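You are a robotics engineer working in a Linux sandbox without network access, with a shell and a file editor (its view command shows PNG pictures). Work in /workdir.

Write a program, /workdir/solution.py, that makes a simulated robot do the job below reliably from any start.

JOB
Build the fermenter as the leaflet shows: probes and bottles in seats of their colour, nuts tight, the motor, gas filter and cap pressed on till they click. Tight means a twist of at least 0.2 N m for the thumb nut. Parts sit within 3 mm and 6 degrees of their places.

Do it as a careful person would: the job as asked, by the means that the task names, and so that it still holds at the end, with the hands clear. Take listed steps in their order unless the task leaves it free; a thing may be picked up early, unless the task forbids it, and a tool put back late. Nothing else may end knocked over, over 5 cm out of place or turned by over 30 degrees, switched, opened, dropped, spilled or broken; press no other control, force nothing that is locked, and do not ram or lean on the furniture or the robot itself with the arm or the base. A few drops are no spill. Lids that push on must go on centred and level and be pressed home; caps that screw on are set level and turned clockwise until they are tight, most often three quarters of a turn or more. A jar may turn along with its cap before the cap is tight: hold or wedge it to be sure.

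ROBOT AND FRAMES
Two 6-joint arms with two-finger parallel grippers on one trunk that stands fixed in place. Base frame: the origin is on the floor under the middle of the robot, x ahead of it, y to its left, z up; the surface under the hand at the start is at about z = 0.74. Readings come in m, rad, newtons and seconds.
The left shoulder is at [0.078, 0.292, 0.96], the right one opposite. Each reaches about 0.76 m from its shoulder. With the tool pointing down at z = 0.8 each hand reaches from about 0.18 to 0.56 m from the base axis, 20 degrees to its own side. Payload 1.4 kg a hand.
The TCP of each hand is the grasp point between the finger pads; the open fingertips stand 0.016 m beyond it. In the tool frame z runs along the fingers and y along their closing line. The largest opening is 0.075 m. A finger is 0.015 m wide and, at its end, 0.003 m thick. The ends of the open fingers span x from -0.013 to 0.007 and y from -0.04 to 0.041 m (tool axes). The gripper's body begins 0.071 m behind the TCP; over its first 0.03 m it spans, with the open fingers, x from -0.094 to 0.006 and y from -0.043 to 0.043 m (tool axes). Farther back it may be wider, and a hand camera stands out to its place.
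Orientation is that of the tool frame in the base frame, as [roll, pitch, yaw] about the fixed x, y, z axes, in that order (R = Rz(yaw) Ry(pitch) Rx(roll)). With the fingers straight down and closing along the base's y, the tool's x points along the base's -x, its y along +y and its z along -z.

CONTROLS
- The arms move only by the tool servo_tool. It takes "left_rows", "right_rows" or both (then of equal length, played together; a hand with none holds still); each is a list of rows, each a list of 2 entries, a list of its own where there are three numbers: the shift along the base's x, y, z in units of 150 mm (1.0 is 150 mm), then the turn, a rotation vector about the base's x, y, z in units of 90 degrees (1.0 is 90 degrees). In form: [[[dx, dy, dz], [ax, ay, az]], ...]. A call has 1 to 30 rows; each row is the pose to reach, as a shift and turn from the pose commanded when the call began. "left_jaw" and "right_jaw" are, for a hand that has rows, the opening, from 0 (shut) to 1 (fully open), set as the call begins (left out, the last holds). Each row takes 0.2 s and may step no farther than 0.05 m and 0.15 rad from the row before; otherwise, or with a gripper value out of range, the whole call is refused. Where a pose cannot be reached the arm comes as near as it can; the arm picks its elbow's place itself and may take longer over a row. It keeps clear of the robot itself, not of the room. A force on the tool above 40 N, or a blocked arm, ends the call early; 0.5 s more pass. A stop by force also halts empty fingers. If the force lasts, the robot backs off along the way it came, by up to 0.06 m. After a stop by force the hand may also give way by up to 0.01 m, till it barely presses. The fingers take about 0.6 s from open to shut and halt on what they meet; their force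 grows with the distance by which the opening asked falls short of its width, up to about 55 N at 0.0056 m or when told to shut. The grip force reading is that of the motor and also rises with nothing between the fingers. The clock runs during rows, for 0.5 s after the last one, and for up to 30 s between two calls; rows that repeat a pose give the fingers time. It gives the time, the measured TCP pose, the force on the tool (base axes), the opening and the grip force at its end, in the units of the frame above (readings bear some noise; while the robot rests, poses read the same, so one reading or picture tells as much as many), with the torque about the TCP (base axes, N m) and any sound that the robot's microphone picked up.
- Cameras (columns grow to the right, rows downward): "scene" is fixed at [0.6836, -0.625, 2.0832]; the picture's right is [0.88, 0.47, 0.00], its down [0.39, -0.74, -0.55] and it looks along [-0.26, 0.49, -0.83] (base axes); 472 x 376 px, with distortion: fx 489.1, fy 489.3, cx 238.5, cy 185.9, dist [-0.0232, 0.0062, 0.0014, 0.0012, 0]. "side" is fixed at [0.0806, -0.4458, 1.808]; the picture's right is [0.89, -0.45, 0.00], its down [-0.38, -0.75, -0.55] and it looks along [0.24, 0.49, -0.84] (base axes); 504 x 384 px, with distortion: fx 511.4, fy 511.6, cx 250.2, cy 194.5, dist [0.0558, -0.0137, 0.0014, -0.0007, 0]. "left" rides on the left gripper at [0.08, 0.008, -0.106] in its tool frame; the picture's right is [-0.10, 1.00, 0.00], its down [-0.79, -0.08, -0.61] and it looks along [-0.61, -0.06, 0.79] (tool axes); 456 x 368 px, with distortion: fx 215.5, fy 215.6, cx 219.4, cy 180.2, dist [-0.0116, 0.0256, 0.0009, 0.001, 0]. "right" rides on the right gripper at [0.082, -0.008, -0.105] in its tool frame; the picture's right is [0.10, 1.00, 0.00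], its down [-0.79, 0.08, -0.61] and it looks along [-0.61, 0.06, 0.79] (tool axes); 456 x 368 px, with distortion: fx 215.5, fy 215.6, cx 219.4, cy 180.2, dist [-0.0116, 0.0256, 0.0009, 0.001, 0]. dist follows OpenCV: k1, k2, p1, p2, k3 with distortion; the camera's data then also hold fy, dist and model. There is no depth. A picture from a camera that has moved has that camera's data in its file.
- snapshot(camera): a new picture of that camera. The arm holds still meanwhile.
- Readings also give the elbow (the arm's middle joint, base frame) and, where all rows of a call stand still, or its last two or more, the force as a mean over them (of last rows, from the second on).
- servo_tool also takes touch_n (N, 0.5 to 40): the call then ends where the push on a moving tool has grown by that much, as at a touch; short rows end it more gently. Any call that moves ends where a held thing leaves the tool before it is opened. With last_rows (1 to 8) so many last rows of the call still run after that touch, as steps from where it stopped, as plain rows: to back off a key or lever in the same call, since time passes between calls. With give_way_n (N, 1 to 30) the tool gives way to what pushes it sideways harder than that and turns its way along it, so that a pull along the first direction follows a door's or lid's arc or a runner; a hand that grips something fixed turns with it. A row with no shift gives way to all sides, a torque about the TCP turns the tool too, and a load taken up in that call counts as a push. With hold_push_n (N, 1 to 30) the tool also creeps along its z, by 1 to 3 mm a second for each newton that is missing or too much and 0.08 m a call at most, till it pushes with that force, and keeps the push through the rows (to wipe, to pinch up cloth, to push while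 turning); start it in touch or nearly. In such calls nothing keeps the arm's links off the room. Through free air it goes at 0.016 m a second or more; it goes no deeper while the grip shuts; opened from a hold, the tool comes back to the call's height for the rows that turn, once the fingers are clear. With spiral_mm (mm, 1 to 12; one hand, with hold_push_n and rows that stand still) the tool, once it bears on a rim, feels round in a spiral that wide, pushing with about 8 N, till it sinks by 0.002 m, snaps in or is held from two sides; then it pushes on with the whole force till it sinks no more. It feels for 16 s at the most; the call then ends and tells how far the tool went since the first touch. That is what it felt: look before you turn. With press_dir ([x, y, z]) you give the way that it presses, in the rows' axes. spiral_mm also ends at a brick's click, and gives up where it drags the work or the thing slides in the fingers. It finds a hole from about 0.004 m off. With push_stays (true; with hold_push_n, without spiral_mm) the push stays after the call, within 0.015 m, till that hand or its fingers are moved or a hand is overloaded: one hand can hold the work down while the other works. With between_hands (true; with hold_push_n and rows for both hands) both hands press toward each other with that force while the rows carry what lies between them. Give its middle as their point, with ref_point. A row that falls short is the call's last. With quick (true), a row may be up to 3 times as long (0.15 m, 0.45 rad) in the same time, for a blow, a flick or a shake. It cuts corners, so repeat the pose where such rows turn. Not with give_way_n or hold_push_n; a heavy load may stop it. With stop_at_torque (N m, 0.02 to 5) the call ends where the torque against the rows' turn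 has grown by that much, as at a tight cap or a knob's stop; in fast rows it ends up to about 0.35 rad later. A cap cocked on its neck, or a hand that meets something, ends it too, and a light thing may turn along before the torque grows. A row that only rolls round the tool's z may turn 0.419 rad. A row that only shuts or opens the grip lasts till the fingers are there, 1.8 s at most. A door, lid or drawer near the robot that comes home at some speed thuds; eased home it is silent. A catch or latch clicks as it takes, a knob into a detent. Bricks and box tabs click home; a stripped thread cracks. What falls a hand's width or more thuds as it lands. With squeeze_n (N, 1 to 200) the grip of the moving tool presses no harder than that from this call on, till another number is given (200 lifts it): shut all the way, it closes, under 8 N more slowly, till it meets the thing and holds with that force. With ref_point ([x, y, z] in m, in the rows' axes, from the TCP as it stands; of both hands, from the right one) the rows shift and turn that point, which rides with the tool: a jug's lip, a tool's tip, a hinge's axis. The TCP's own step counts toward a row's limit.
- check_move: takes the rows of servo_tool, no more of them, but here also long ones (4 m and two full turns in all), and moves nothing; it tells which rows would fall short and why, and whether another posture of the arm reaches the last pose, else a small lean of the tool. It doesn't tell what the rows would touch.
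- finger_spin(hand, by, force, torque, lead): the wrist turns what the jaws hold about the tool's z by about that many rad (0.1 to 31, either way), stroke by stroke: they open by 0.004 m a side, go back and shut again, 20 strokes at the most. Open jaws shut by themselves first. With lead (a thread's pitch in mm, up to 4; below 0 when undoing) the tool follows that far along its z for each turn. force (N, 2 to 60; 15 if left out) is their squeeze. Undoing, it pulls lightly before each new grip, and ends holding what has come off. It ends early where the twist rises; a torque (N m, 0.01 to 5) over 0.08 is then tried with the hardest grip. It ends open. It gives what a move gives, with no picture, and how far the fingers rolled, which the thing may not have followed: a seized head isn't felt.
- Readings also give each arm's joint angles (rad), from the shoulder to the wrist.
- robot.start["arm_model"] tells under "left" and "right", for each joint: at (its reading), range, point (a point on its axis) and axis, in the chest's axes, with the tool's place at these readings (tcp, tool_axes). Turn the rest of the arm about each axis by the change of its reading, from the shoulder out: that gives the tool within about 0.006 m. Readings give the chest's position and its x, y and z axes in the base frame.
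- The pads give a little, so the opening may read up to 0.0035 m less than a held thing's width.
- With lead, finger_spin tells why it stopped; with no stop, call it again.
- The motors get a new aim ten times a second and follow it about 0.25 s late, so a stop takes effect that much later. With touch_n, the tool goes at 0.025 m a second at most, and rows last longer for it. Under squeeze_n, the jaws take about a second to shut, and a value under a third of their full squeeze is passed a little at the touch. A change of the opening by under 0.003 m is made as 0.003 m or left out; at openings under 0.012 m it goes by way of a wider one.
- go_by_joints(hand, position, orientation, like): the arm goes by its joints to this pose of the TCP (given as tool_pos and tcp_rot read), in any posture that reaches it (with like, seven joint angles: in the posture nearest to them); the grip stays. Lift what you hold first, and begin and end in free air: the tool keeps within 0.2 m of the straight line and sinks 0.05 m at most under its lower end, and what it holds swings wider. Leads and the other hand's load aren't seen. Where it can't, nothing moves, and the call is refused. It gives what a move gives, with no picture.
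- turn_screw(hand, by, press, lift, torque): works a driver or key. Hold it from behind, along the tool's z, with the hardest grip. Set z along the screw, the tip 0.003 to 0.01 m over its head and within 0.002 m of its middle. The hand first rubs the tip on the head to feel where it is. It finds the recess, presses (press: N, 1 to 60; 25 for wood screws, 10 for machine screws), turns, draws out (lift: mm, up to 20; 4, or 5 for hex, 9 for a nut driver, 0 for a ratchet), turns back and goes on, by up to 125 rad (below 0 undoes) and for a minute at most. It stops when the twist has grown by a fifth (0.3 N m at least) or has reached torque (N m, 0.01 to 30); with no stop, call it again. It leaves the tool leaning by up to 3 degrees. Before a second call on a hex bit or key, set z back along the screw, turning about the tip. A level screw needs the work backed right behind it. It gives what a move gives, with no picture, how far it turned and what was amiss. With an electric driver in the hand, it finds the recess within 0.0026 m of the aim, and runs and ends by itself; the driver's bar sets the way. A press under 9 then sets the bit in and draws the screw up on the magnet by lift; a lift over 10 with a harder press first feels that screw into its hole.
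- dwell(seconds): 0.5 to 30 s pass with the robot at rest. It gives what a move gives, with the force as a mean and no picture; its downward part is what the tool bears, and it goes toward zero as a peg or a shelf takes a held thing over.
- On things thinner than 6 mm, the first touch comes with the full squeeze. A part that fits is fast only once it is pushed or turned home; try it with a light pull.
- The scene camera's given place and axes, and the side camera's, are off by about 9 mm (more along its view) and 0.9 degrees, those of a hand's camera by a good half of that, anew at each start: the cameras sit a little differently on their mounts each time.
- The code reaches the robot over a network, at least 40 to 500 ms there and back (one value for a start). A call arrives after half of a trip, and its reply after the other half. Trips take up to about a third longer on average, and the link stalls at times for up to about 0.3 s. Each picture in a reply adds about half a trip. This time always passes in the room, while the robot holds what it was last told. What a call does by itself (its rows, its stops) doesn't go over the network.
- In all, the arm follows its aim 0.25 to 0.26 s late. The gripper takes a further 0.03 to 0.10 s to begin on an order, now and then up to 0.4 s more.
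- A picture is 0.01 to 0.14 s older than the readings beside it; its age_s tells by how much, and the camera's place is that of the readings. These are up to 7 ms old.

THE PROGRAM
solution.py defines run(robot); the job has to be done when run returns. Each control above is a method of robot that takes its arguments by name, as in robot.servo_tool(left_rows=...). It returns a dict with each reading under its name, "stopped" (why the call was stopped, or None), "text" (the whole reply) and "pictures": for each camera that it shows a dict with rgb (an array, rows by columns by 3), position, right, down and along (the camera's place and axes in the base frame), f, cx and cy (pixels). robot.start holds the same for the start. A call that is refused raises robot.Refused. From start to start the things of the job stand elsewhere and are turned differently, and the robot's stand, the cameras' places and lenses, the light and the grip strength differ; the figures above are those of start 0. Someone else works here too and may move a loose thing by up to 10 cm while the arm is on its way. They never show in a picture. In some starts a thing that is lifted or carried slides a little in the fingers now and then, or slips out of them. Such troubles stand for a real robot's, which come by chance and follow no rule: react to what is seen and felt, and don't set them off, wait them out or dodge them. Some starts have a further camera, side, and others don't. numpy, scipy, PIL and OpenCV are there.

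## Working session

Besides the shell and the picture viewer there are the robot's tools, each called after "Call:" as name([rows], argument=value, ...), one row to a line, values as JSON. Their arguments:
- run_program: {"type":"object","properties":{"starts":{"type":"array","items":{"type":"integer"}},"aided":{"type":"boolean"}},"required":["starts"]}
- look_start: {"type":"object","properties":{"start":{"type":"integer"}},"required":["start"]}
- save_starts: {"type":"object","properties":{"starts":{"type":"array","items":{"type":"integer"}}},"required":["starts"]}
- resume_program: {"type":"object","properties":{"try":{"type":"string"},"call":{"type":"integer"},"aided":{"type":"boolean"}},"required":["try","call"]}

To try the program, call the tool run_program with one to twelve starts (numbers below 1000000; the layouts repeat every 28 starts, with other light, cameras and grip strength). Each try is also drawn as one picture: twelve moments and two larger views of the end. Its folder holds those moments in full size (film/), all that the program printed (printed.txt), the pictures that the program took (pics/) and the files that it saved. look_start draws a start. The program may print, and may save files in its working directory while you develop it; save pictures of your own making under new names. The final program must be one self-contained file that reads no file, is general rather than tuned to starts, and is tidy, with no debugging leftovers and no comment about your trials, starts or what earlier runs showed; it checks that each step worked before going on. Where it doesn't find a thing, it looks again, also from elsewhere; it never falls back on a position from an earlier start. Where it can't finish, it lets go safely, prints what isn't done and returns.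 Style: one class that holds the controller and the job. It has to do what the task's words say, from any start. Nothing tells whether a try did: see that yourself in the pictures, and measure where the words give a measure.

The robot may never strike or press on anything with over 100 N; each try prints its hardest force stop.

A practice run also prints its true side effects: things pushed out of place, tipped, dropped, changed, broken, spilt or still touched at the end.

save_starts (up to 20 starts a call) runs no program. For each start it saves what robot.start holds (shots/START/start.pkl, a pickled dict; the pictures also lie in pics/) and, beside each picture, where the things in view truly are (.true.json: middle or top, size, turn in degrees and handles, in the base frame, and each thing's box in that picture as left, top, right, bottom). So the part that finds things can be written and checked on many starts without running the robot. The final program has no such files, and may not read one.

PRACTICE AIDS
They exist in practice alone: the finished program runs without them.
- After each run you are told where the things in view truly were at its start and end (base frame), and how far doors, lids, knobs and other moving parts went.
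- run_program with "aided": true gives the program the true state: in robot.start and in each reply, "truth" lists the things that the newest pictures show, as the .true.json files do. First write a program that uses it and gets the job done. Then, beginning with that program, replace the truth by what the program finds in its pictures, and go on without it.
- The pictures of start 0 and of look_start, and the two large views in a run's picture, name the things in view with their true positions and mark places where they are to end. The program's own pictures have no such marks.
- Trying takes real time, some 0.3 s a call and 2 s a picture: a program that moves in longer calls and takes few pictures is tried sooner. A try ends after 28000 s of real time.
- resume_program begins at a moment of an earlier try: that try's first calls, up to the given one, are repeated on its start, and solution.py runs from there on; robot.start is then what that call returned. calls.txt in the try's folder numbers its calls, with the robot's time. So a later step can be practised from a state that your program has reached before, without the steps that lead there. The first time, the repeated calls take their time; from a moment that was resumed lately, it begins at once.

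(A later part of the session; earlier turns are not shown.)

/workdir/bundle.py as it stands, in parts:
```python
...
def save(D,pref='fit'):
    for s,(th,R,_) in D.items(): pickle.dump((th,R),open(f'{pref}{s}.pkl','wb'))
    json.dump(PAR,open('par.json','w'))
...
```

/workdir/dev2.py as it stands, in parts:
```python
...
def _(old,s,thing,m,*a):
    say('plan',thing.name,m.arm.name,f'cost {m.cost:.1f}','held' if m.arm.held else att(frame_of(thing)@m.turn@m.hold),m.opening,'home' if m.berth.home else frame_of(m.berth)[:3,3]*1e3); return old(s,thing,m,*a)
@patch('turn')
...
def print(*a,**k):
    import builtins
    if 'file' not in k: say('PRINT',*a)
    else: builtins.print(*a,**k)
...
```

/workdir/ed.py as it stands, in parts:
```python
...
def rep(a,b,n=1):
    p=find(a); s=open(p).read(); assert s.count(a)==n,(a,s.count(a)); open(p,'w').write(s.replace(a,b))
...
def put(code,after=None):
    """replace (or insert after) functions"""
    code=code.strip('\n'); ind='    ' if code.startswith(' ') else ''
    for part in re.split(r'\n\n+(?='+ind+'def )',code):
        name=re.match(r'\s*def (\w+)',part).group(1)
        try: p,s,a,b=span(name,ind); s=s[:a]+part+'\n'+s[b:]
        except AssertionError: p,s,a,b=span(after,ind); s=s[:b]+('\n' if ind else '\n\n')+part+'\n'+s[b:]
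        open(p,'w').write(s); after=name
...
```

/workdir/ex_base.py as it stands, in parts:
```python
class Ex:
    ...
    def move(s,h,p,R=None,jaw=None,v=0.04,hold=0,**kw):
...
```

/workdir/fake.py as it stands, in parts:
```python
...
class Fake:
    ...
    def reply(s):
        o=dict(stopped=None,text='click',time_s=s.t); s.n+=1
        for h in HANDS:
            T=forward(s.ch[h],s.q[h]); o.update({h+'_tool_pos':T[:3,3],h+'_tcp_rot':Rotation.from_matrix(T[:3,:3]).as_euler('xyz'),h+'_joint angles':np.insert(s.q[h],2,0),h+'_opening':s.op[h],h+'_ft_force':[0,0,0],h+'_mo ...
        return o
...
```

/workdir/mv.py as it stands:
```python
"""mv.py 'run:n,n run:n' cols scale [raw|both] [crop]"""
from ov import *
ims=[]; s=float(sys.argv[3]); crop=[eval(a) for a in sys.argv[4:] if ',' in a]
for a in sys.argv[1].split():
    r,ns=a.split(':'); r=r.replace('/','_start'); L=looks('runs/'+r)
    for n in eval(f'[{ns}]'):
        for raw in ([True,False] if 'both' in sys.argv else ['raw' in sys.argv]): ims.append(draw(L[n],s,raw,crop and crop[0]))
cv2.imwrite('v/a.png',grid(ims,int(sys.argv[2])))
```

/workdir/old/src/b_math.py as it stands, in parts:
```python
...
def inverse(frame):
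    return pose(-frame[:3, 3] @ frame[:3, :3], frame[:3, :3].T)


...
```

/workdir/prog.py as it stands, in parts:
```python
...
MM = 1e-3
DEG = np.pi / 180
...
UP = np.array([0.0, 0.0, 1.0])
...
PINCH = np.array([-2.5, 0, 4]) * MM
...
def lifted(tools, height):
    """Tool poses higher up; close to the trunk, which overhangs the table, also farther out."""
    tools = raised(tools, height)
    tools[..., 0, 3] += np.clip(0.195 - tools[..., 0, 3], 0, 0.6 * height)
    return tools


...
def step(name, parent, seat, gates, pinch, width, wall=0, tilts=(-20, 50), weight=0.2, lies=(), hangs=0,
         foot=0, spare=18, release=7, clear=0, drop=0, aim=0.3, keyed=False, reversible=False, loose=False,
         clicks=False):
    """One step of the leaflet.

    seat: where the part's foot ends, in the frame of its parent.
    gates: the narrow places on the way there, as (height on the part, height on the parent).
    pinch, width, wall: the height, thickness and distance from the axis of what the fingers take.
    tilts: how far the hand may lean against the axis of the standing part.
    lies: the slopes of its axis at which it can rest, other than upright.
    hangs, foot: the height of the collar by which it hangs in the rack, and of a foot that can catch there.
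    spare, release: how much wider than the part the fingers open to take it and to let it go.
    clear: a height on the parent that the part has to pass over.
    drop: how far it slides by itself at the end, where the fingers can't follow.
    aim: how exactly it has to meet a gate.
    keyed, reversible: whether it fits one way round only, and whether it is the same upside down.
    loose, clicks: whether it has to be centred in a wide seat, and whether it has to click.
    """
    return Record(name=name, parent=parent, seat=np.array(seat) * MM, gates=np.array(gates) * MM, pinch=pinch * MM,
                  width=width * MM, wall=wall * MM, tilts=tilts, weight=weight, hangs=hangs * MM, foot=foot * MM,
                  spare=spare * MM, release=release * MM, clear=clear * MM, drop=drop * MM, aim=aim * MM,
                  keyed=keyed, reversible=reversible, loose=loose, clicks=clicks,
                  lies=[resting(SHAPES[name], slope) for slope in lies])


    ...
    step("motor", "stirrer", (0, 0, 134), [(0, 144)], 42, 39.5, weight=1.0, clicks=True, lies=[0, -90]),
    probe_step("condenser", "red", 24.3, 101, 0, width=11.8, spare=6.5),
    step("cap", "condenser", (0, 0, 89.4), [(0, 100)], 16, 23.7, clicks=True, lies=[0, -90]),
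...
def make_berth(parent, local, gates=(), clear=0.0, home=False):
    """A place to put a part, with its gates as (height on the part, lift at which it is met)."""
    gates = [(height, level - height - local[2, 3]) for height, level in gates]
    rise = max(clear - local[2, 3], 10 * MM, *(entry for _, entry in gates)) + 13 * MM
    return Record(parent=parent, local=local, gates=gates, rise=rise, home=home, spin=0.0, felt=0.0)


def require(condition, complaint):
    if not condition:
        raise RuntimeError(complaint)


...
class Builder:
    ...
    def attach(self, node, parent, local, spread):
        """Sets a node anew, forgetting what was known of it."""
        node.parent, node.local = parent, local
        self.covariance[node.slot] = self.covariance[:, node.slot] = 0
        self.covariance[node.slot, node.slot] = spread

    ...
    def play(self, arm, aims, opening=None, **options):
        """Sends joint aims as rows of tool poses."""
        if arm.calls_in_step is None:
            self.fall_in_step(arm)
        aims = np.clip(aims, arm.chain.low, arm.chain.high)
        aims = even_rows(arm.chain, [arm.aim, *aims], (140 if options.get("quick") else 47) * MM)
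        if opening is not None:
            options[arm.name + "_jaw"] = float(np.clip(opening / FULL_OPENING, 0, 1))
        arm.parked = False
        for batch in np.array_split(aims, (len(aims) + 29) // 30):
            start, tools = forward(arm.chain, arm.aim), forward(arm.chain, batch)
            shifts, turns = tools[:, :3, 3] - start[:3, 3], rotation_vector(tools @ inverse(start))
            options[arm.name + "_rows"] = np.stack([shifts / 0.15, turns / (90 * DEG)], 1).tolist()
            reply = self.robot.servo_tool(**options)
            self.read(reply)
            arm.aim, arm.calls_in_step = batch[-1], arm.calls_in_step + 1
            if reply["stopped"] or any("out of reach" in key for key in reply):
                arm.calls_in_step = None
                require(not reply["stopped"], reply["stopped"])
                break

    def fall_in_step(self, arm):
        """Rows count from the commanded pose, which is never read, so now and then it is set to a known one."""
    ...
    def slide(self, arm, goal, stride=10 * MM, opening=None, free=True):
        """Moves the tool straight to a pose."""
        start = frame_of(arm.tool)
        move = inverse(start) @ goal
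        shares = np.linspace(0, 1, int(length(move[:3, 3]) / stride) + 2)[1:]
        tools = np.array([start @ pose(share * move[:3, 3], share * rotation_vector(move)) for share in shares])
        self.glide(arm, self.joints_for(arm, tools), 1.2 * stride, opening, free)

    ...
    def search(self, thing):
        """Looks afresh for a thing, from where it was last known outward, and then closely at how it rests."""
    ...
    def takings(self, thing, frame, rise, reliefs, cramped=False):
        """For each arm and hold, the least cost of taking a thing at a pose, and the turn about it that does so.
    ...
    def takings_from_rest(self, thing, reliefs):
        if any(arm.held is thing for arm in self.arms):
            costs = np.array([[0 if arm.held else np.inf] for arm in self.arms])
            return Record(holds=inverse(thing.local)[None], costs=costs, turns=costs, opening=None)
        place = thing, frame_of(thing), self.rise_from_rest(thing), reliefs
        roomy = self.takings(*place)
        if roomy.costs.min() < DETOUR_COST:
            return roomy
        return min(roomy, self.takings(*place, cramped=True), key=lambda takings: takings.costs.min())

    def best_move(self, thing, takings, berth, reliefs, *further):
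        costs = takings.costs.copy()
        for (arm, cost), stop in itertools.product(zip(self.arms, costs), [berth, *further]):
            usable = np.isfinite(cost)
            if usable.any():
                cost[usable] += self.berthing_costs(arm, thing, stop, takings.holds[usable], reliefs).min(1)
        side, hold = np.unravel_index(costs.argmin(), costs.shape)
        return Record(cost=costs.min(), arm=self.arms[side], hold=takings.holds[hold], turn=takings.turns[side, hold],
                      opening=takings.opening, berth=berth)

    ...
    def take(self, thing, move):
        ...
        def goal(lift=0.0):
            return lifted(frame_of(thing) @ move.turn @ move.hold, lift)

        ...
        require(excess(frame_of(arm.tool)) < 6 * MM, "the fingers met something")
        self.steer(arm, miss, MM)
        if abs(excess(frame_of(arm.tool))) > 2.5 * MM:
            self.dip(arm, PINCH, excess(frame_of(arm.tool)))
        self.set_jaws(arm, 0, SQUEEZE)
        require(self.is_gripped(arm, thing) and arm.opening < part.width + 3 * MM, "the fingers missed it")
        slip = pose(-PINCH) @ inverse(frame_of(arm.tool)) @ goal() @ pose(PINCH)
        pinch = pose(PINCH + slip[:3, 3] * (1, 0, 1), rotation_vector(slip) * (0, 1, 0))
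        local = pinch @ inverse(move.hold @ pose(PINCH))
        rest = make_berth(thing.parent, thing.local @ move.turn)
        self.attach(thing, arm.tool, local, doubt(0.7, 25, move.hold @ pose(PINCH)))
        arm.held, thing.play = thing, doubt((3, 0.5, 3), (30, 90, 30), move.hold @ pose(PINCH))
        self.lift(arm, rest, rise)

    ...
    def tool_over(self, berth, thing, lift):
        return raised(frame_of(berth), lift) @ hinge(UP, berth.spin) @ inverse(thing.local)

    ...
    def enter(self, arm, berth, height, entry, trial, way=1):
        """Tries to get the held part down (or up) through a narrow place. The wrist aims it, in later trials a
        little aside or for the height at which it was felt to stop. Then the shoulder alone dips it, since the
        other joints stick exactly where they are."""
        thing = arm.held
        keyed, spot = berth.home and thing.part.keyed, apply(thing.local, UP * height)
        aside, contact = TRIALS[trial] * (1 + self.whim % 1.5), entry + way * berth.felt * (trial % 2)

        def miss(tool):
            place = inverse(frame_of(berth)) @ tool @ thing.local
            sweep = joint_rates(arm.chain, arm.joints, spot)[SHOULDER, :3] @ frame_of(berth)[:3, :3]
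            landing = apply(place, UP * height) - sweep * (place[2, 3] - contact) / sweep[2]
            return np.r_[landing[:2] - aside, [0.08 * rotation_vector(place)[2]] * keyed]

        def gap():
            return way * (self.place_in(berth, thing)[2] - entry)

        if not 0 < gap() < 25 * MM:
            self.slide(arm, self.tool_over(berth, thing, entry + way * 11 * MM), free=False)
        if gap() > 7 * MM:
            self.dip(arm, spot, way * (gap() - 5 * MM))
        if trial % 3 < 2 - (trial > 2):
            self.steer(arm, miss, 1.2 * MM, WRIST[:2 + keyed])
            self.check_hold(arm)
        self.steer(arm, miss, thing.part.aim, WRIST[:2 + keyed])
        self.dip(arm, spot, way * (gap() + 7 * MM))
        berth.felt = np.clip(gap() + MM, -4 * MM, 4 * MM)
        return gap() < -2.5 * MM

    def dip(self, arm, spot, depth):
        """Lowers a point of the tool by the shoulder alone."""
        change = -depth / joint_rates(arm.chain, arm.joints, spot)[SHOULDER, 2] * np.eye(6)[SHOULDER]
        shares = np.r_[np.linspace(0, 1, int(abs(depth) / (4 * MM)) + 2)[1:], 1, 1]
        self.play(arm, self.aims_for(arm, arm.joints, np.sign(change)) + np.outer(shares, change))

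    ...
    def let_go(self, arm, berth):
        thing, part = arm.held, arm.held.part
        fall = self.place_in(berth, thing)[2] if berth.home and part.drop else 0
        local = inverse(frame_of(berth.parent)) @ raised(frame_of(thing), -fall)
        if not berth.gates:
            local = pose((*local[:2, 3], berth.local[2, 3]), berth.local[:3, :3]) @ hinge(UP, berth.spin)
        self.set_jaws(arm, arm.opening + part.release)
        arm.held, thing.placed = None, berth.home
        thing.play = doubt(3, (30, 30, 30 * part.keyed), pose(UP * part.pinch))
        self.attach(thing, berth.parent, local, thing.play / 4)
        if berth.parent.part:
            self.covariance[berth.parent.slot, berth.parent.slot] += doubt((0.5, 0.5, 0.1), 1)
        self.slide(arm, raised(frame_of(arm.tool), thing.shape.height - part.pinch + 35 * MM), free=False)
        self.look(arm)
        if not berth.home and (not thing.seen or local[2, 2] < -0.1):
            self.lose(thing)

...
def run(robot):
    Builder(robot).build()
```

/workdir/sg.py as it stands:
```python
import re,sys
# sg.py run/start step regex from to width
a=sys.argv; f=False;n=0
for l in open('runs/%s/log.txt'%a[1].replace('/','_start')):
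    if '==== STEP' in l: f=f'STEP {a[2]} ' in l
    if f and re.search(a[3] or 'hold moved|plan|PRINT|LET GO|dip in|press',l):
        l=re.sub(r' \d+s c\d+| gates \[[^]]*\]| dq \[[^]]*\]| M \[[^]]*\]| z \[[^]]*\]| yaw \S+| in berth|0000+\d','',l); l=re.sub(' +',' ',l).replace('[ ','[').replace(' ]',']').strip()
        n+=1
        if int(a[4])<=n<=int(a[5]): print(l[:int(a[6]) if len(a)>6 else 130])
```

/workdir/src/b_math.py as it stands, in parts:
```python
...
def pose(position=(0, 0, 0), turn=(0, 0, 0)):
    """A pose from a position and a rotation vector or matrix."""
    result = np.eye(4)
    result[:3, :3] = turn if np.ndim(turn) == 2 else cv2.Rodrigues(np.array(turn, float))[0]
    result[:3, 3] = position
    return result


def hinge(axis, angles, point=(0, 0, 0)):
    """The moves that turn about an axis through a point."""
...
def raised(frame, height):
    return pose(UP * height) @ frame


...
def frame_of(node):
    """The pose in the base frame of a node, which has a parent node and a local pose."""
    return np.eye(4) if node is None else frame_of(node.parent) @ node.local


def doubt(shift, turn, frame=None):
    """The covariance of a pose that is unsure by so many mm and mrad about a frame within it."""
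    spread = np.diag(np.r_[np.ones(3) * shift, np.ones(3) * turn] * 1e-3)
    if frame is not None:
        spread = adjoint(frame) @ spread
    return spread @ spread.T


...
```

View /workdir/v/a.png

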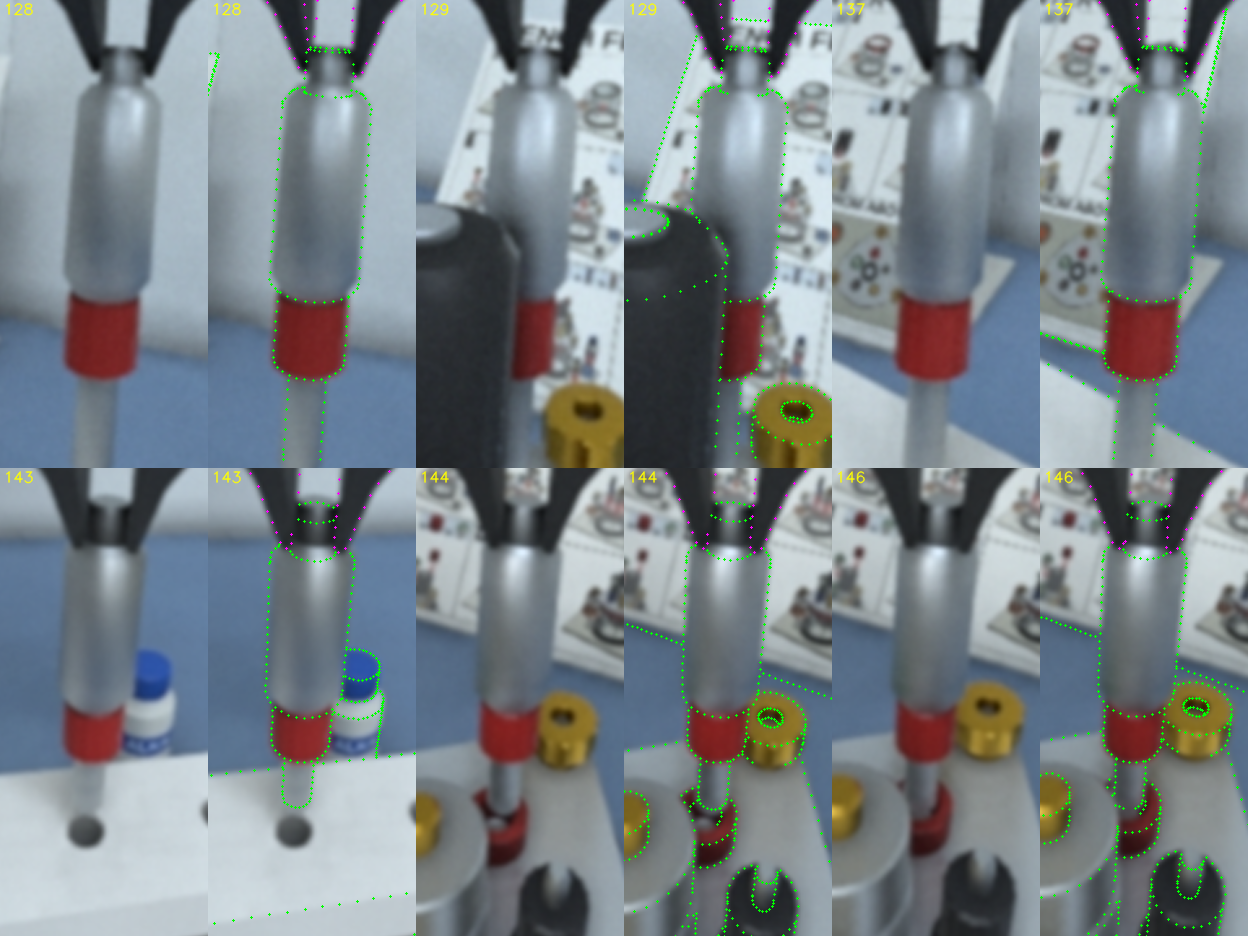

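```bash
cd /workdir && cat > hm2.py <<'E'
import sys,glob,re,numpy as np,collections
R=collections.defaultdict(list)
P={'blue':128,'black':128,'green':132,'yellow':115,'condenser':101,'stirrer':129,'motor':42,'acid':74,'alkali':74,'vial':62}
for r in sys.argv[1:]:
  for f in sorted(glob.glob(f'runs/{r}_start*/log.txt')):
    m0=None
    for l in open(f):
        m=re.search(r'\] plan (\w+).*tilt (\d+)',l)
        if m: name=m.group(1); t=int(m.group(2)); m0=np.zeros(6); n=0
        m=re.search(r'hold moved \[(.*?)\]\[(.*?)\]',l)
        if m and m0 is not None: m0+=np.array((m.group(1)+' '+m.group(2)).split(),float); n+=1
        if 'PRINT' in l: m0=None
        if 'LET GO' in l and m0 is not None and name in P:
            a=np.radians(t); top=m0[0]*np.cos(a)-m0[2]*np.sin(a)
            R[name].append((t,f't{t}:{top:.0f}/{top+m0[4]*P[name]/1e3:.1f}'+'*'*(n>3+(name=='green')))); m0=None
for k,v in R.items(): print(k,' '.join(x[1] for x in sorted(v)))
E
python hm2.py 022 024
```

```text
stirrer t15:-0/-2.6* t15:-0/-3.4* t15:0/-2.9* t15:0/2.2* t20:-0/-1.3* t20:-0/0.2* t20:1/-2.7* t25:-0/-0.1* t25:-0/2.3* t25:-0/2.8* t25:0/0.5* t26:0/-1.3* t30:-0/1.2* t30:-0/2.3* t35:-1/11.0* t35:0/7.6* t35:1/2.0* t40:0/10.6*
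yellow t10:-0/-1.8 t10:-0/-1.9 t10:-0/-2.1 t15:0/-1.8 t20:-0/-1.3 t20:0/-0.5 t20:1/-0.6* t24:0/-2.0 t25:-0/-2.1 t25:-0/-2.4 t25:0/-1.1 t30:0/-0.6 t30:0/-0.7 t30:0/-1.1 t31:-0/-0.5 t35:0/-0.1 t35:0/0.5 t36:-0/-1.9 t40:1/-0.0
green t20:-0/-0.9 t21:-1/-0.9 t23:-1/3.6 t25:-0/-0.2 t30:-0/1.3 t30:0/-1.1 t35:1/-27.3* t36:0/0.3 t40:0/-1.2 t40:0/-1.3 t40:0/-2.1 t40:0/-2.5 t40:1/-1.7 t40:1/0.2 t41:0/1.0 t45:1/0.1 t50:1/3.7* t50:1/4.7* t50:1/5.1* t50:1/5.6* t50:1/6.3* t50:1/6.5* t51:1/4.6* t51:1/5.1* t55:1/2.5*
black t15:-1/-1.7 t15:-1/-3.5 t18:-1/-6.1 t21:0/-0.6 t34:1/-2.1 t35:1/-0.2 t35:1/0.3 t36:1/2.3 t40:0/0.3 t40:1/-0.2 t40:1/-0.5 t40:1/-0.5 t49:2/2.5 t51:1/6.4* t52:0/-4.2 t55:2/2.3 t58:1/4.3* t58:1/4.9
blue t25:-0/3.4 t26:1/0.3 t31:0/17.1* t31:1/-0.5 t31:1/-1.4 t35:-1/-1.6 t36:0/4.0 t40:-0/-1.6 t41:-1/-0.5 t46:-0/-0.9 t46:-0/4.7 t46:1/-0.2 t50:1/5.3* t51:1/-0.7 t55:-0/-2.9 t55:-0/3.0 t55:0/-2.6 t55:1/-0.8 t55:1/-1.2
motor t5:-0/-0.6 t5:1/1.1 t10:-1/-0.5 t15:-1/-0.4 t15:0/-0.0 t20:-1/-0.2 t20:-1/0.6 t25:-1/0.6 t25:-1/0.7 t30:-0/-0.5 t30:-0/1.6 t35:-0/1.2 t35:-1/0.6 t35:-1/1.5 t45:-1/0.7
condenser t15:-10/-0.0 t16:-2/-0.9 t20:-7/-0.3 t20:-9/0.8 t30:-3/-1.7 t30:-4/-2.9* t35:-3/0.1 t40:-7/-3.5 t40:0/-0.9 t40:1/-0.4 t40:1/-2.1 t40:2/-1.5 t45:1/0.7 t50:2/-1.1 t55:1/1.0 t56:1/5.5
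acid t4:-1/-2.3 t5:-0/-0.7 t5:-0/-0.8 t5:-0/-1.0 t5:-0/-1.1 t5:-0/-1.2 t5:0/-0.9 t5:0/0.2 t5:0/0.7 t5:1/0.5 t15:0/-0.8 t15:1/-0.5 t19:-1/-3.1 t25:1/-3.3* t30:1/-1.7 t45:0/-3.5 t45:2/-1.0 t45:2/-2.1 t45:2/2.0
alkali t5:-0/-0.7 t5:-1/-1.2 t5:-1/-1.3 t5:-1/-1.4 t5:0/-0.1 t5:0/-0.6 t5:0/-0.7 t10:-1/-1.3 t15:-0/-0.6 t20:-0/-1.3 t20:-1/-1.5 t20:-1/-1.7 t20:-1/-2.2 t20:-1/-2.5 t25:-1/-2.4 t30:1/-0.9* t45:1/-2.3
vial t0:-0/-1.9 t5:-0/-0.6 t5:-0/-0.7 t5:0/-0.7 t5:0/-0.7 t5:1/0.3 t10:-0/-0.4 t10:-0/-0.7 t10:-1/-0.5 t10:-1/-0.9 t10:0/-0.1 t15:-0/-0.3 t15:-0/-0.6 t15:-1/-0.8 t15:-1/-0.9 t15:2/1.0 t27:-0/-1.2 t35:1/-2.1
```

```bash
cd /workdir && cp -r src old/src_run024 && cat ed.py && python - <<'E'
from ed import *
rep('''        if not 0 < gap() < 25 * MM:
            self.slide(arm, self.tool_over(berth, thing, entry + way * 11 * MM), free=False)
        if gap() > 7 * MM:
            self.dip(arm, spot, way * (gap() - 5 * MM))
        if trial % 3 < 2 - (trial > 2):
''','''        if not 0 < gap() < 25 * MM or frame_of(thing)[2, 2] < np.cos(3.5 * DEG):
            self.slide(arm, self.tool_over(berth, thing, entry + way * 11 * MM), free=False)
        for tolerance in (2 * MM, 3.5 * MM):
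            depth = way * (gap() - 5 * MM - max(berth.felt, 0))
            if abs(depth) > tolerance:
                self.dip(arm, spot, depth - 2.5 * MM * (depth < 0))
        if way > 0 and trial % 3 < 2 - (trial > 2):
''')
rep('''            return Record(holds=inverse(thing.local)[None], costs=costs, turns=costs, opening=None)''',
'''            return Record(holds=inverse(thing.local)[None], costs=costs, turns=hinge(UP, np.zeros((2, 1))), opening=None)''')
rep('''        return Record(cost=costs.min(), arm=self.arms[side], hold=takings.holds[hold], turn=takings.turns[side, hold],
''','''        return Record(cost=costs.min(), arm=self.arms[side], hold=takings.turns[side, hold] @ takings.holds[hold],
''')
rep("frame_of(thing) @ move.turn @ move.hold, lift","frame_of(thing) @ move.hold, lift")
rep('''        local = pinch @ inverse(move.hold @ pose(PINCH))
        rest = make_berth(thing.parent, thing.local @ move.turn)
        self.attach(thing, arm.tool, local, doubt(0.7, 25, move.hold @ pose(PINCH)))
        arm.held, thing.play = thing, doubt((3, 0.5, 3), (30, 90, 30), move.hold @ pose(PINCH))
''','''        grip, rest = move.hold @ pose(PINCH), make_berth(thing.parent, thing.local)
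        sway = doubt(0, (0, 60 * part.sways, 0), pose(UP * part.hangs / 2, grip[:3, :3]))
        self.attach(thing, arm.tool, pinch @ inverse(grip), doubt(0.7, (25, 8 if part.sways else 25, 25), grip) + sway)
        arm.held, thing.play = thing, doubt((3, 0.5, 3), (30, 90, 30), grip)
''')
rep('''    """Tool poses higher up; close to the trunk, which overhangs the table, also farther out."""
    tools = raised(tools, height)
''','''    """Tool poses higher up, in the plane of the fingers; close to the trunk, which overhangs the table, also
    farther out."""
    tools = raised(tools, height)
    tools[..., :2, 3] -= height * tools[..., 2:3, 1] * tools[..., :2, 1]
''')
rep("self.slide(arm, raised(frame_of(arm.tool), thing.shape.height - part.pinch + 35 * MM), free=False)","self.slide(arm, lifted(frame_of(arm.tool), thing.shape.height - part.pinch + 35 * MM), free=False)")
rep('''keyed=False, reversible=False, loose=False,
         clicks=False):''','''keyed=False, reversible=False, sways=False,
         loose=False, clicks=False):''')
rep('''    loose, clicks: whether''','''    sways: whether it is apt to sway about its foot as the fingers close.
    loose, clicks: whether''')
rep("keyed=keyed, reversible=reversible, loose","keyed=keyed, reversible=reversible, sways=sways, loose")
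rep('24.3, 101, 0, width=11.8, spare=6.5)','24.3, 103, 0, width=11.8, spare=6.5, sways=True)')
E
sed -i 's/@m.turn@m.hold/@m.hold/' dev.py dev2.py; grep -ln "\.turn@\|\.turn @" *.py; cat src/h_search.py; grep -n "def doubt" -A8 src/b_math.py; grep -n "def hinge" -A8 src/b_math.py; grep -n "def is_upright" -A4 src/*.py
```

```text
import re,glob
def find(key):
    r=[p for p in sorted(glob.glob('/workdir/src/*.py')) if key in open(p).read()]
    assert len(r)==1,(key,r); return r[0]
def rep(a,b,n=1):
    p=find(a); s=open(p).read(); assert s.count(a)==n,(a,s.count(a)); open(p,'w').write(s.replace(a,b))
def span(name,ind):
    key=f'\n{ind}def {name}('; p=find(key); s=open(p).read(); a=s.index(key)+1
    m=re.search(r'\n\n+'+(' {0,4}' if ind else '')+r'\S',s[a:]); b=a+m.start()+1 if m else len(s)
    return p,s,a,b
def put(code,after=None):
    """replace (or insert after) functions"""
    code=code.strip('\n'); ind='    ' if code.startswith(' ') else ''
    for part in re.split(r'\n\n+(?='+ind+'def )',code):
        name=re.match(r'\s*def (\w+)',part).group(1)
        try: p,s,a,b=span(name,ind); s=s[:a]+part+'\n'+s[b:]
        except AssertionError: p,s,a,b=span(after,ind); s=s[:b]+('\n' if ind else '\n\n')+part+'\n'+s[b:]
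        open(p,'w').write(s); after=name
def cut(name,ind='    '):
    p,s,a,b=span(name,ind); open(p,'w').write(s[:a].rstrip('\n')+'\n'+s[b:])
prog.py
solution.py

    # ------------------------------------------------------------ finding things

    def best_view(self, arm, spots, wanted, earlier=(), low=0.98):
        """The high pose, unlike some earlier ones, that shows most of the wanted spots, and how well it shows each."""
        count, shoulder = 900, arm.chain.points[0]
        bearing, radius, height, twist, tilt = self.random.uniform((-1.3, 0.2, low, -1.7, -0.3),
                                                                   (1.3, 0.5, low + 0.08, 1.7, 0.6), (count, 5)).T
        tools = pointing(bearing + twist, tilt) @ hinge((1, 0, 0), self.random.uniform(-0.4, 0.4, count))
        tools[:, :3, 3] = np.c_[shoulder[0] + radius * np.cos(bearing), shoulder[1] + radius * np.sin(bearing), height]
        reliefs = self.reliefs()
        tools = tools[self.awkwardness(arm, tools, FULL_OPENING, reliefs, True) < 2.5]
        shown = visibility(tools @ arm.camera.local, spots, reliefs[..., 0])
        gain = shown @ wanted
        for joints in earlier:
            gain *= np.minimum(length((self.joints_for(arm, tools) - joints) * (1, 1, 1, 1, 2, 1)), 1.5)
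        return tools[gain.argmax()], shown[gain.argmax()]

    def inspect(self, thing, unlike=None):
        """Takes a close, slanting look at a thing, from another side than some earlier view."""
        middle, reliefs = apply(frame_of(thing), thing.shape.centre), self.reliefs()
        heading, tilt, roll, distance = self.random.uniform((-2.8, 0.1, -0.5, 0.05), (2.8, 0.9, 0.5, 0.22), (900, 4)).T
        tools = pose(middle) @ pointing(heading, tilt) @ hinge((1, 0, 0), roll)
        tools[:, :3, 3] -= tools[:, :3, 2] * (distance + thing.shape.reach)[:, None]
        cameras, top = tools @ self.arms[0].camera.local, np.r_[middle[:2], heights_at(reliefs[..., 3], middle)]
        sides, shown = unit(cameras[:, :3, 3] - middle), visibility(cameras, top[None], self.reliefs(thing)[..., 0])
        costs = 25 * distance + 12 * abs(sides[:, 2] - 0.5) - 20 * shown[:, 0]
        if unlike:
            costs -= 6 * length(sides - unit(unlike.camera[:3, 3] - middle))
        costs = costs + [self.awkwardness(arm, tools, FULL_OPENING, reliefs, True) + arm.parked for arm in self.arms]
        require(np.isfinite(costs.min()), "no camera can get near it")
        side, best = np.unravel_index(costs.argmin(), costs.shape)
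        self.travel(self.arms[side], tools[best], FULL_OPENING)
        return self.look(self.arms[side])

    def keep(self, view, sought=None):
        """Keeps a view for finding things, tied to the base."""
        view.open, view.anchor = open_table(view, self.scene(view, sought)), inverse(frame_of(self.base)) @ view.camera
        self.views = self.views[-19:] + [view]

    def observe_fingers(self, arm, view):
        fingers, palm = view.hand
        rates, spread = self.spread_in_view(arm, arm.tool, frame_of(arm.tool))
        spread += doubt(0.2, 3)
        fit = fit_shape(view, fingers, frame_of(arm.tool), spread, [(palm, frame_of(arm.tool))])
        if fit.support > 0.5:
            self.correct(rates, spread, fit)
            view.camera, view.tool = frame_of(arm.camera), inverse(arm.camera.local)

    def calibrate(self, arm):
        """Learns an arm's errors from views of its own fingers and of the base."""
        spots, earlier = np.mgrid[-0.1:0.11:0.04, -0.14:0.15:0.04, 0.05:0.06].reshape(3, -1).T, []
        for _ in range(14):
            middle = frame_of(self.base)[:3, 3] if self.base.known else (0.38, self.random.uniform(0, 0.2), TABLE_Z)
            self.travel(arm, self.best_view(arm, middle + spots, np.ones(len(spots)), earlier)[0], FULL_OPENING)
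            view = self.look(arm)
            self.observe_fingers(arm, view)
            if not self.base.known:
                self.keep(view)
                if self.locate(self.base):
                    self.observe(arm, view, self.base)
                self.base.known, self.views = self.base.seen, []
            if self.base.seen:
                self.observe(arm, view, self.trunk)
                self.keep(view)
                earlier.append(arm.joints)
            if len(earlier) == 4:
                return
        raise RuntimeError("the base is not to be seen")

    def weigh(self, thing, parent, frame, spread):
        """Fits a thing near a pose to the kept views. Returns a sighting, scored by how well they bear it out."""
        given, trust, evidence, count = spread, 0, 0, 0
        for view in sorted(self.views, key=lambda view: remoteness(view, thing.shape, frame)):
            if remoteness(view, thing.shape, frame) > 0.5 or count == (4 if thing.part else 8):
                break
            to_thing = adjoint(inverse(frame))
            unsure = spread + (doubt(1.2, 4) if self.base.known else to_thing @ view.spread @ to_thing.T)
            fit = fit_shape(view, thing.shape, frame, unsure, self.scene(view, thing))
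            trust, evidence = trust + fit.support * fit.evidence, evidence + fit.evidence
            count += fit.evidence > 0
            if fit.support > 0.4:
                gain = spread @ inverse(np.eye(6) + fit.information @ unsure)
                frame = frame @ pose(*(gain @ fit.pull).reshape(2, 3))
                spread = spread - 0.8 * gain @ fit.information @ spread
            if count == 2 and trust < 0.1 * evidence:
                break
        return Record(score=trust / (evidence + 4), trust=trust, parent=parent, frame=frame, spread=given)

    def candidates(self, thing):
        """Poses at which a thing may be, with the node that each rests on and how unsure it is."""
        part = thing.part
        if part and thing.parent and (part.parent == "base" or self.named(part.parent).placed):
            home = self.home_berth(thing)
            yield home.parent, frame_of(home), doubt((2, 2, 4), (40, 40, 0), pose(thing.shape.centre))
        if part and part.hangs and self.rack.known:
            for berth in self.rack_berths(thing):
                yield self.rack, frame_of(berth), doubt((1, 1, 0.3), (15, 15, 0), pose(UP * part.hangs))
        taken, reach = self.reliefs(self.trunk)[..., 0] > TABLE_Z + MM, (5, 5, 0.2) if part else (15, 25, 0)
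        if thing is self.leaflet:
            taken[:map_cells(apply(frame_of(self.base), self.base.shape.high))[0]] = True
        for attitude in [np.eye(4)] + (part.lies if part else []):
            lying, sway = abs(attitude[2, 2]) < 0.9, 1.3 / thing.shape.reach
            headings = np.arange(-24, 25, 3) if not part else np.arange(0, 360, 6 if lying or part.keyed else 360)
            turn = (0, sway, max(60, 5 * sway)) if lying else (0, 0, 60 * (len(headings) > 1))
            spread = doubt(reach, turn, inverse(attitude))
            for frame in likely_places(self.views, thing.shape, attitude, headings * DEG, taken, 5):
                yield self.base if self.base.known else None, frame, spread

    def tumbles(self, thing, frame):
        """The ways in which a thing can rest on a level surface at about a pose, as candidates."""
        middle = apply(frame, thing.shape.centre)
        spot = pose((*middle[:2], LEVELS[LEVELS < max(middle[2] - 4 * MM, TABLE_Z + MM)].max()))
        for attitude in [np.eye(4)] + thing.part.lies:
            lying = abs(attitude[2, 2]) < 0.9
            spread = doubt((3, 3, 0.3), (0, 60 * lying, 200 * lying), inverse(attitude))
            for heading in range(0, 360, 30 if lying else 360):
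                yield self.base, spot @ hinge(UP, heading * DEG) @ attitude, spread

    def first_sighting(self, thing):
        best = Record(score=0)
        for candidate in self.candidates(thing):
            best = max(best, self.weigh(thing, *candidate), key=lambda sighting: sighting.score)
            if best.score > 0.6 and thing is not self.leaflet:
                break
        return best

    def stray_sighting(self, thing, extent):
        """The best sighting of a thing that may have fallen any way up onto anything. Besides meeting edges
        where it should, it has to explain as many edges and pixels as any other good one does."""
        shape, frame, views = thing.shape, frame_of(thing), self.views[-7:]
        for view in views:
            expect(view, self.scene(view))
        strays = stray_poses(views, shape, [np.eye(4)] + thing.part.lies, self.reliefs()[..., 0],
                             apply(frame, shape.centre), extent, self.random)
        if thing.part.reversible:
            strays = strays @ hinge((1, 0, 0), np.pi * (strays[:, 2, 2] < 0), shape.centre)
        spread = doubt(2, 2 / shape.reach, pose(shape.centre))
        candidates = [(self.base, stray, spread) for stray in strays] + list(self.candidates(thing))
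        for place in [frame, *strays[:1]]:
            candidates += self.tumbles(thing, place)
        sightings = [self.weigh(thing, *candidate) for candidate in candidates]
        best = max(sightings, key=lambda sighting: sighting.score)
        good = [sighting for sighting in sightings if sighting.score > max(0.7 * best.score, 0.3)]
        covers = [np.sum([cover(view, shape, sighting.frame) for view in views], 0) for sighting in good]
        for sighting, (gain, area) in zip(good, covers):
            sighting.score *= np.clip(gain / max(np.max(covers, 0)[0], 0.15 * area, 1), 0, 1) ** 2
            sighting.score *= (sighting.trust / max(other.trust for other in good)) ** 0.4
            sighting.score *= 1.05 if sighting.spread is spread else 1.15
        return max(good, key=lambda sighting: sighting.score, default=best)

    def locate(self, thing, extent=0.12):
        """Looks for a thing in the kept views; for one that was lost, mainly within an extent of its last place."""
        for view in self.views:
            view.camera = frame_of(self.base) @ view.anchor
        best = self.stray_sighting(thing, extent) if thing.part and thing.parent else self.first_sighting(thing)
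        thing.hunch = best.frame[:3, 3] if best.score > 0.2 else None
        if best.score > 0.42:
            self.attach(thing, best.parent, inverse(frame_of(best.parent)) @ best.frame,
                        best.spread * (4 if thing is self.base else 1))
            thing.known, thing.play = True, best.spread if thing.part else None
            for view in self.views:
                view.open = np.minimum(view.open, open_table(view, [(thing.shape, best.frame)]))
        return thing.known

    def locate_all(self):
        for name in SEARCH_ORDER:
            for thing in self.things:
                if thing.name == name and not thing.known:
                    self.locate(thing)

    def survey(self, sought, middle, extent, limit):
        """Looks over the table from ever new places, around a point first, until some things are found."""
        (x0, y0), (x1, y1) = WORK_AREA
        spots = np.mgrid[x0:x1:0.025, y0:y1:0.025, TABLE_Z + 0.012:1].reshape(3, -1).T
        wanted = 1 / (1 + length((spots - middle)[:, :2] / extent) ** 6)
        for view in self.views:
            wanted *= 1 - 0.6 * visibility(view.camera[None], spots, self.reliefs()[..., 0])[0]
        next_try = 0.45 * wanted.sum()
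        for count in range(limit):
            wanted *= heights_at(self.reliefs()[..., 3], spots) < spots[:, 2] + 5 * MM
            low = 0.89 if count > 10 and count % 2 else 0.98
            offers = [(arm, *self.best_view(arm, spots, wanted, low=low)) for arm in self.arms if not arm.held]
            arm, tool, shown = max(offers, key=lambda offer: offer[2] @ wanted / (1 + offer[0].parked))
            self.travel(arm, tool, FULL_OPENING)
            self.keep(self.look(arm))
            wanted *= 1 - 0.7 * shown
            if len(self.views) > 1 and (wanted.sum() < next_try or count % 5 == 4):
                self.locate_all()
                if all(thing.known for thing in sought):
                    return
                for thing in sought:
                    if not thing.known and thing.hunch is not None:
                        wanted[length(spots - thing.hunch).argsort()[:4]] += 0.1 * wanted.sum()
                next_try = 0.55 * wanted.sum()

    def search(self, thing):
        """Looks afresh for a thing, from where it was last known outward, and then closely at how it rests."""
        self.views = []
        self.survey([thing], frame_of(thing)[:3, 3], 0.12 if thing.parent else 1.0, 30)
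        require(thing.known, "it is nowhere to be seen")
        self.views, view = self.views[-1:], None
        for _ in range(2):
            view = self.inspect(thing, view)
            self.keep(view, thing)
        self.lose(thing)
        require(self.locate(thing, 15 * MM), "what looked like it is something else")
75:def doubt(shift, turn, frame=None):
76-    """The covariance of a pose that is unsure by so many mm and mrad about a frame within it."""
77-    spread = np.diag(np.r_[np.ones(3) * shift, np.ones(3) * turn] * 1e-3)
78-    if frame is not None:
79-        spread = adjoint(frame) @ spread
80-    return spread @ spread.T
81-
82-
83-# ---------------------------------------------------------------- arm geometry
33:def hinge(axis, angles, point=(0, 0, 0)):
34-    """The moves that turn about an axis through a point."""
35-    across = np.zeros((4, 4))
36-    across[:3, :3] = skew(axis)
37-    across[:3, 3] = -skew(axis) @ point
38-    angles = np.asarray(angles)[..., None, None]
39-    return np.eye(4) + np.sin(angles) * across + (1 - np.cos(angles)) * (across @ across)
40-
41-
src/b_math.py:51:def is_upright(frame):
src/b_math.py-52-    return frame[2, 2] > 0.9
src/b_math.py-53-
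src/b_math.py-54-
src/b_math.py-55-def rotation_vector(frame):
```

```bash
cd /workdir && python - <<'E'
from ed import *
rep('''                arm.calls_in_step = None
                require(not reply["stopped"], reply["stopped"])
''','''                arm.calls_in_step = None
                if "force" in str(reply["stopped"]):
                    self.unsettle()
                require(not reply["stopped"], reply["stopped"])
''')
put('''
    def unsettle(self):
        """After a hard push, the base may stand a little differently among the things around it."""
        for thing in self.things:
            if thing is self.base or thing.parent is self.base and not thing.placed:
                self.covariance[thing.slot, thing.slot] += doubt((4, 4, 0), (0, 0, 15))
''','attach')
E
python sg.py 024/67 12 "FOUND" 1 1 150; python sg.py 024/71 16 "FOUND" 1 1 150;  python sg.py 024/71 15 "REC|locate" 1 6 190; python sg.py 024/78 7 "FOUND" 1 1 150; python sg.py 024/57 6 "FOUND" 1 1 150; python sg.py 024/68 13 "locate" 1 9 190; cat t6.py; ls runs/024_start67/ | tr '\n' ' '
```

```text
[701 p128] FOUND motor axis [-7. -99.7 -3.2]
[923 p238] FOUND acid bottle axis [97.3 23.1 1.4] TRUE [41.3 -167.3 18.] tilt 90 est [41.7 -167.9 17.8]
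[730 p154] RECOVERED False
[734 p156] locate filter False 0.23(0.23)@336,76,t130 0.21(0.21)@333,80,t90 0.21(0.21)@273,122,t168 err
[736 p157] locate filter False 0.39(0.45)@741,293,t88 0.35(0.42)@741,268,t93 0.31(0.31)@729,286,t133 err
[740 p159] locate filter False 0.30(0.34)@706,293,t90 0.30(0.30)@319,120,t168 0.29(0.29)@570,170,t84 err
[744 p161] locate filter True 0.46(0.40)@741,272,t132 0.33(0.32)@736,269,t91 0.30(0.30)@530,-51,t90 err
[749 p163] locate filter False 0.27(0.27)@734,279,t90 0.26(0.26)@719,300,t132 0.25(0.25)@752,296,t68 err
[631 p125] FOUND stirrer axis [-85.2 -51.9 6.3] TRUE [195.2 -273.3 16.] tilt 87 est [194. -274.9 15.1]
[378 p72] FOUND nut axis [58.5 -59.1 55.5] TRUE [115.3 -222.3 16.] tilt 54 est [116.9 -223.1 12.4]
[671 p123] locate condenser True 0.68(0.65)@495,-139,t1 0.28(0.28)@601,253,t89 0.22(0.22)@768,70,t90 err [14.3 43.2 23.4]
[676 p125] locate condenser True 0.67(0.63)@496,-139,t0 0.65(0.63)@496,-139,t0 0.65(0.62)@496,-139,t0 err [15.2 43.7 22.6]
[916 p145] locate condenser False 0.29(0.29)@386,-68,t90 0.26(0.26)@368,-50,t90 0.23(0.23)@378,-60,t105 err
[918 p146] locate condenser True 0.48(0.42)@377,-53,t85 0.27(0.27)@339,236,t173 0.26(0.26)@693,-4,t149 err [-68.1 165.2 -135.]
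[923 p148] locate condenser False 0.40(0.38)@377,-52,t89 0.36(0.36)@376,-53,t88 0.35(0.36)@376,-52,t87 err
[930 p151] locate condenser True 0.57(0.49)@380,-52,t85 0.54(0.49)@379,-52,t85 0.53(0.49)@378,-51,t87 err [-66.6 167.1 -135.2]
[938 p153] locate condenser False 0.39(0.38)@377,-50,t90 0.38(0.36)@379,-51,t87 0.36(0.38)@377,-51,t90 err
"""planner test for dropped things"""
from fake import *
import fake
fake.SHOW=0
name,slope,N=sys.argv[1],float(sys.argv[2]),int(sys.argv[3]); rs=np.random.default_rng(1); out=[]
for st in rs.permutation(28)[:N]:
    b=setup(st); t=b.named(name); i=b.parts.index(t)
    for p in b.parts[:i]: h=b.home_berth(p); b.attach(p,h.parent,h.local,0); p.done=p.placed=True
    R=b.reliefs(t)[...,0]; a=frame_of(t)[:3,3]; z=b.final_frame(t)[:3,3]
    while 1:
        c=a+(z-a)*rs.uniform()+rs.normal(0,.06,3); F=pose((*c[:2],heights_at(R,c)))@hinge(UP,rs.uniform(0,7))@resting(t.shape,slope); H=heights_at(R,apply(F,np.vstack([t.shape.skin,paint_samples(t.shape,40)[0]])))
        if np.ptp(H)<.002 and c[0]>.19 and H.max()<.76: break
    b.attach(t,b.base,inverse(frame_of(b.base))@F,0); t0=time.time(); b.persist(t,b.bring_home)
    print(st,(F[:3,3]*1e3).round(),re.sub(name[:3]+r'|\[.*?\] op\d+\]','',b.note) if (re:=__import__('re')) else '',f'{time.time()-t0:.0f}s',flush=True)
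calls.pkl calls.txt film film.png log.txt looks.pkl pics printed.txt solution.py state0.pkl state1.pkl state10.pkl state11.pkl state12.pkl state13.pkl state14.pkl state15.pkl state16.pkl state17.pkl state18.pkl state2.pkl state3.pkl state4.pkl state5.pkl state6.pkl state7.pkl state8.pkl state9.pkl stateA.pkl 
```

```bash
cd /workdir && python - <<'E'
from PIL import Image
import subprocess
ims=[]
for a in ["024/67:128","024/71:238","024/78:125","024/57:72","024/68:153","024/71:156"]:
    subprocess.run(['python','mv.py',a,'1','1','raw']); ims.append(Image.open('v/a.png').copy())
c=Image.new('RGB',(456*3,368*2))
for i,m in enumerate(ims): c.paste(m,(i%3*456,i//3*368))
c.save('v/a.png')
E
ls runs/024_start71/film | tr '\n' ' '; cat fake.py | cut -c1-220
```

```text
00_0s.png 01_58s.png 02_140s.png 03_236s.png 04_390s.png 05_596s.png 06_825s.png 07_1074s.png 08_1325s.png 09_1649s.png 10_2065s.png 11_2444s.png """offline planner smoke test: fake.py 'range(28)'"""
import os; os.environ["OPENBLAS_NUM_THREADS"]="1"
import sys,pickle,time,traceback
from prog import *
from lay import truth
np.set_printoptions(precision=1,suppress=True,linewidth=200)
TRUE={'vessel':'culture vessel','cage':'baffle cage','ring':'sealing ring','head':'fermenter head','nut':'thumb nut','stirrer':'stirrer','green tube':'green gas tube','black tube':'black sampling tube','blue probe':'blue
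class Refused(Exception): pass
import __main__,prog; __main__.Refused=Refused; sys.modules["solution"]=prog
LAG=np.array([0.004, 0.018, 0.012, 0.011, 0.011, 0.011])
class Fake:
    class Refused(Exception): pass
    def __init__(s,st):
        s.start=pickle.load(open(f'shots/{st}/start.pkl','rb')); s.ch={h:make_chain(s.start['arm_model'][h],s.start['chest position']) for h in HANDS}
        s.q={h:s.ch[h].at.copy() for h in HANDS}; s.aim=dict(s.q); s.op={h:.075 for h in HANDS}; s.t=0; s.n=0; s.m=0
    def reply(s):
        o=dict(stopped=None,text='click',time_s=s.t); s.n+=1
        for h in HANDS:
            T=forward(s.ch[h],s.q[h]); o.update({h+'_tool_pos':T[:3,3],h+'_tcp_rot':Rotation.from_matrix(T[:3,:3]).as_euler('xyz'),h+'_joint angles':np.insert(s.q[h],2,0),h+'_opening':s.op[h],h+'_ft_force':[0,0,0],h+'_mo
        return o
    def go_by_joints(s,hand,position,orientation,like=None):
        s.aim[hand]=backward(s.ch[hand],pose(position,Rotation.from_euler('xyz',orientation).as_matrix())); return s.reply()
    def servo_tool(s,**k):
        for h in HANDS:
            if h+'_rows' in k:
                T0=P=forward(s.ch[h],s.aim[h]); assert 1<=len(k[h+'_rows'])<=30
                for d,w in k[h+'_rows']:
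                    T=pose(T0[:3,3]+np.array(d)*.15,pose(turn=np.array(w)*np.pi/2)[:3,:3]@T0[:3,:3]); S=inverse(P)@T; P=T; m=3 if k.get('quick') else 1
                    assert length(S[:3,3])<=.05*m and length(rotation_vector(S))<=.15*m
                    s.aim[h]=backward(s.ch[h],T); s.q[h]=np.clip(s.q[h],s.aim[h]-LAG,s.aim[h]+LAG); s.t+=.2
                if h+'_jaw' in k: s.op[h]=k[h+'_jaw']*.075 or s.width
        s.t+=.8; return s.reply()
class B(Builder):
    pics=0; worst=0
    def look(s,arm,*a,**k):
        s.pics+=1
        for t in s.things: t.seen=True; t.missed=False
    def aims_for(s,arm,joints,ways=0.,push=0.): return joints+ways*LAG
    def press(s,*a): s.clicked=True
    def tighten(s,nuts): pass
    def run_down(s,thing):
        m=s.plan_stroke(thing); s.note+=f'T{m.arm.name[0]}{m.sweep/DEG:.0f}'; thing.local=raised(thing.local,-.0075)
    def glide(s,arm,path,stride,opening=None,*a,**k):
        if stride>.03:
            R=even_rows(arm.chain,[arm.joints,*path],.01); h=s.hazard(arm,R,(opening or arm.opening),s.reliefs(),True)
            if h.max()>=20: s.note+=f' !{h.max():.0f}[{arm.name[0]} {arm.held and arm.held.name} {h.argmax()}/{len(h)} {s.tools_at(arm,R[h.argmax()])[:3,3]*1e3} op{(opening or arm.opening)*1e3:.0f}]'
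        return super().glide(arm,path,stride,opening,*a,**k)
    def carry(s,thing,m):
        s.robot.width=thing.part.width
        if m.cost>SHOW or not m.berth.home: s.note+=f" {thing.name[:3]}{m.arm.name[0].upper()}{np.arccos(-m.hold[2,2])/DEG:.0f}:{m.cost:.0f}{'' if m.berth.home else '>'}"
        return super().carry(thing,m)
    def fish(s,nut):
        s.robot.width=.0176; f=s.plan_fishing(nut); s.note+=f' FISH {f and (f.probe.name,f.move.arm.name,round(f.move.cost),round(f.cost),(frame_of(f.end)-frame_of(nut))[:2,3]*1e3)}'; return super().fish(nut)
    def search(s,t):
        t.known=True; F=frame_of(t)
        if -.5<F[2,2]<-.1: t.local=inverse(frame_of(t.parent))@pose((*apply(F,t.shape.centre)[:2],.74))@hinge(UP,np.arctan2(F[1,2],F[0,2]))@t.part.lies[0]
    def persist(s,p,action):
        try: action(p)
        except RuntimeError as e:
            s.note+=f' FAIL({p.name}: {e})'; h=s.home_berth(p); s.attach(p,h.parent,h.local,0); p.done=p.placed=True
            for a in s.arms: a.held=None
SHOW=12
def setup(st):
    b=B(Fake(st)); b.note=''; T=truth(st); B0=np.array([t for t in T if 'yellow' in t['name']][0]['centre'])+(-.10025,.24835,-.09)
    b.base.local=pose(B0); b.attach(b.rack,b.base,pose((.10025,-.24835,0)),0); b.attach(b.leaflet,b.base,pose((.245,.07 if st!=3 and max(t['centre'][0]-B0[0] for t in T if t['centre'][1]>B0[1])<.2 else 0,0)),0)
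    b.base.known=b.rack.known=b.leaflet.known=True
    import glob
    real=glob.glob(f'runs/0[12]?_start{st}/stateA.pkl'); real=real and {t.name:t.local[:3,3] if t.part else t.local for t in pickle.load(open(max(real),'rb'))[0]['things']}
    if real: b.leaflet.local=real['leaflet']
    for p in sorted(b.parts,key=lambda p:p.name in('motor','cap','filter')):
        t=next((t for t in T if t['name']==TRUE.get(p.name)),None)
        if t:
            T.remove(t); F=pose((*t['centre'][:2],t['foot_top_z'][0]))
            if p.name=='head': F=F@hinge(UP,(t['yaw']+90)*DEG)@pose((-.0136,0,0))
            if t['tilt']>45: F=pose((*t['centre'][:2],.74))@hinge(UP,(t['yaw']-90)*DEG)@p.part.lies[0]
        elif real: F=pose((*(B0+real[p.name])[:2],.74))
        else:
            R=b.reliefs()[...,-1]
            while 1:
                F=pose(B0+b.random.uniform((-.17,-.5,0),(.2,.1,0)))
                if heights_at(R,F[:3,3]+np.array([[.015,0,0],[-.015,0,0],[0,.015,0],[0,-.015,0]])).max()<.741: break
        par=b.rack if F[2,3]>.75 and F[2,2]>.9 else b.base; b.attach(p,par,inverse(frame_of(par))@F,0); p.known=True
    return b
if __name__=='__main__':
  for st in eval(sys.argv[1]):
    b=setup(st); t0=time.time()
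    b.assemble()
    print(st,frame_of(b.base)[:2,3]*1e3,f'{b.robot.t:.0f}s {b.robot.n}c {b.pics}p cpu{time.time()-t0:.0f}',b.note,flush=True)
```

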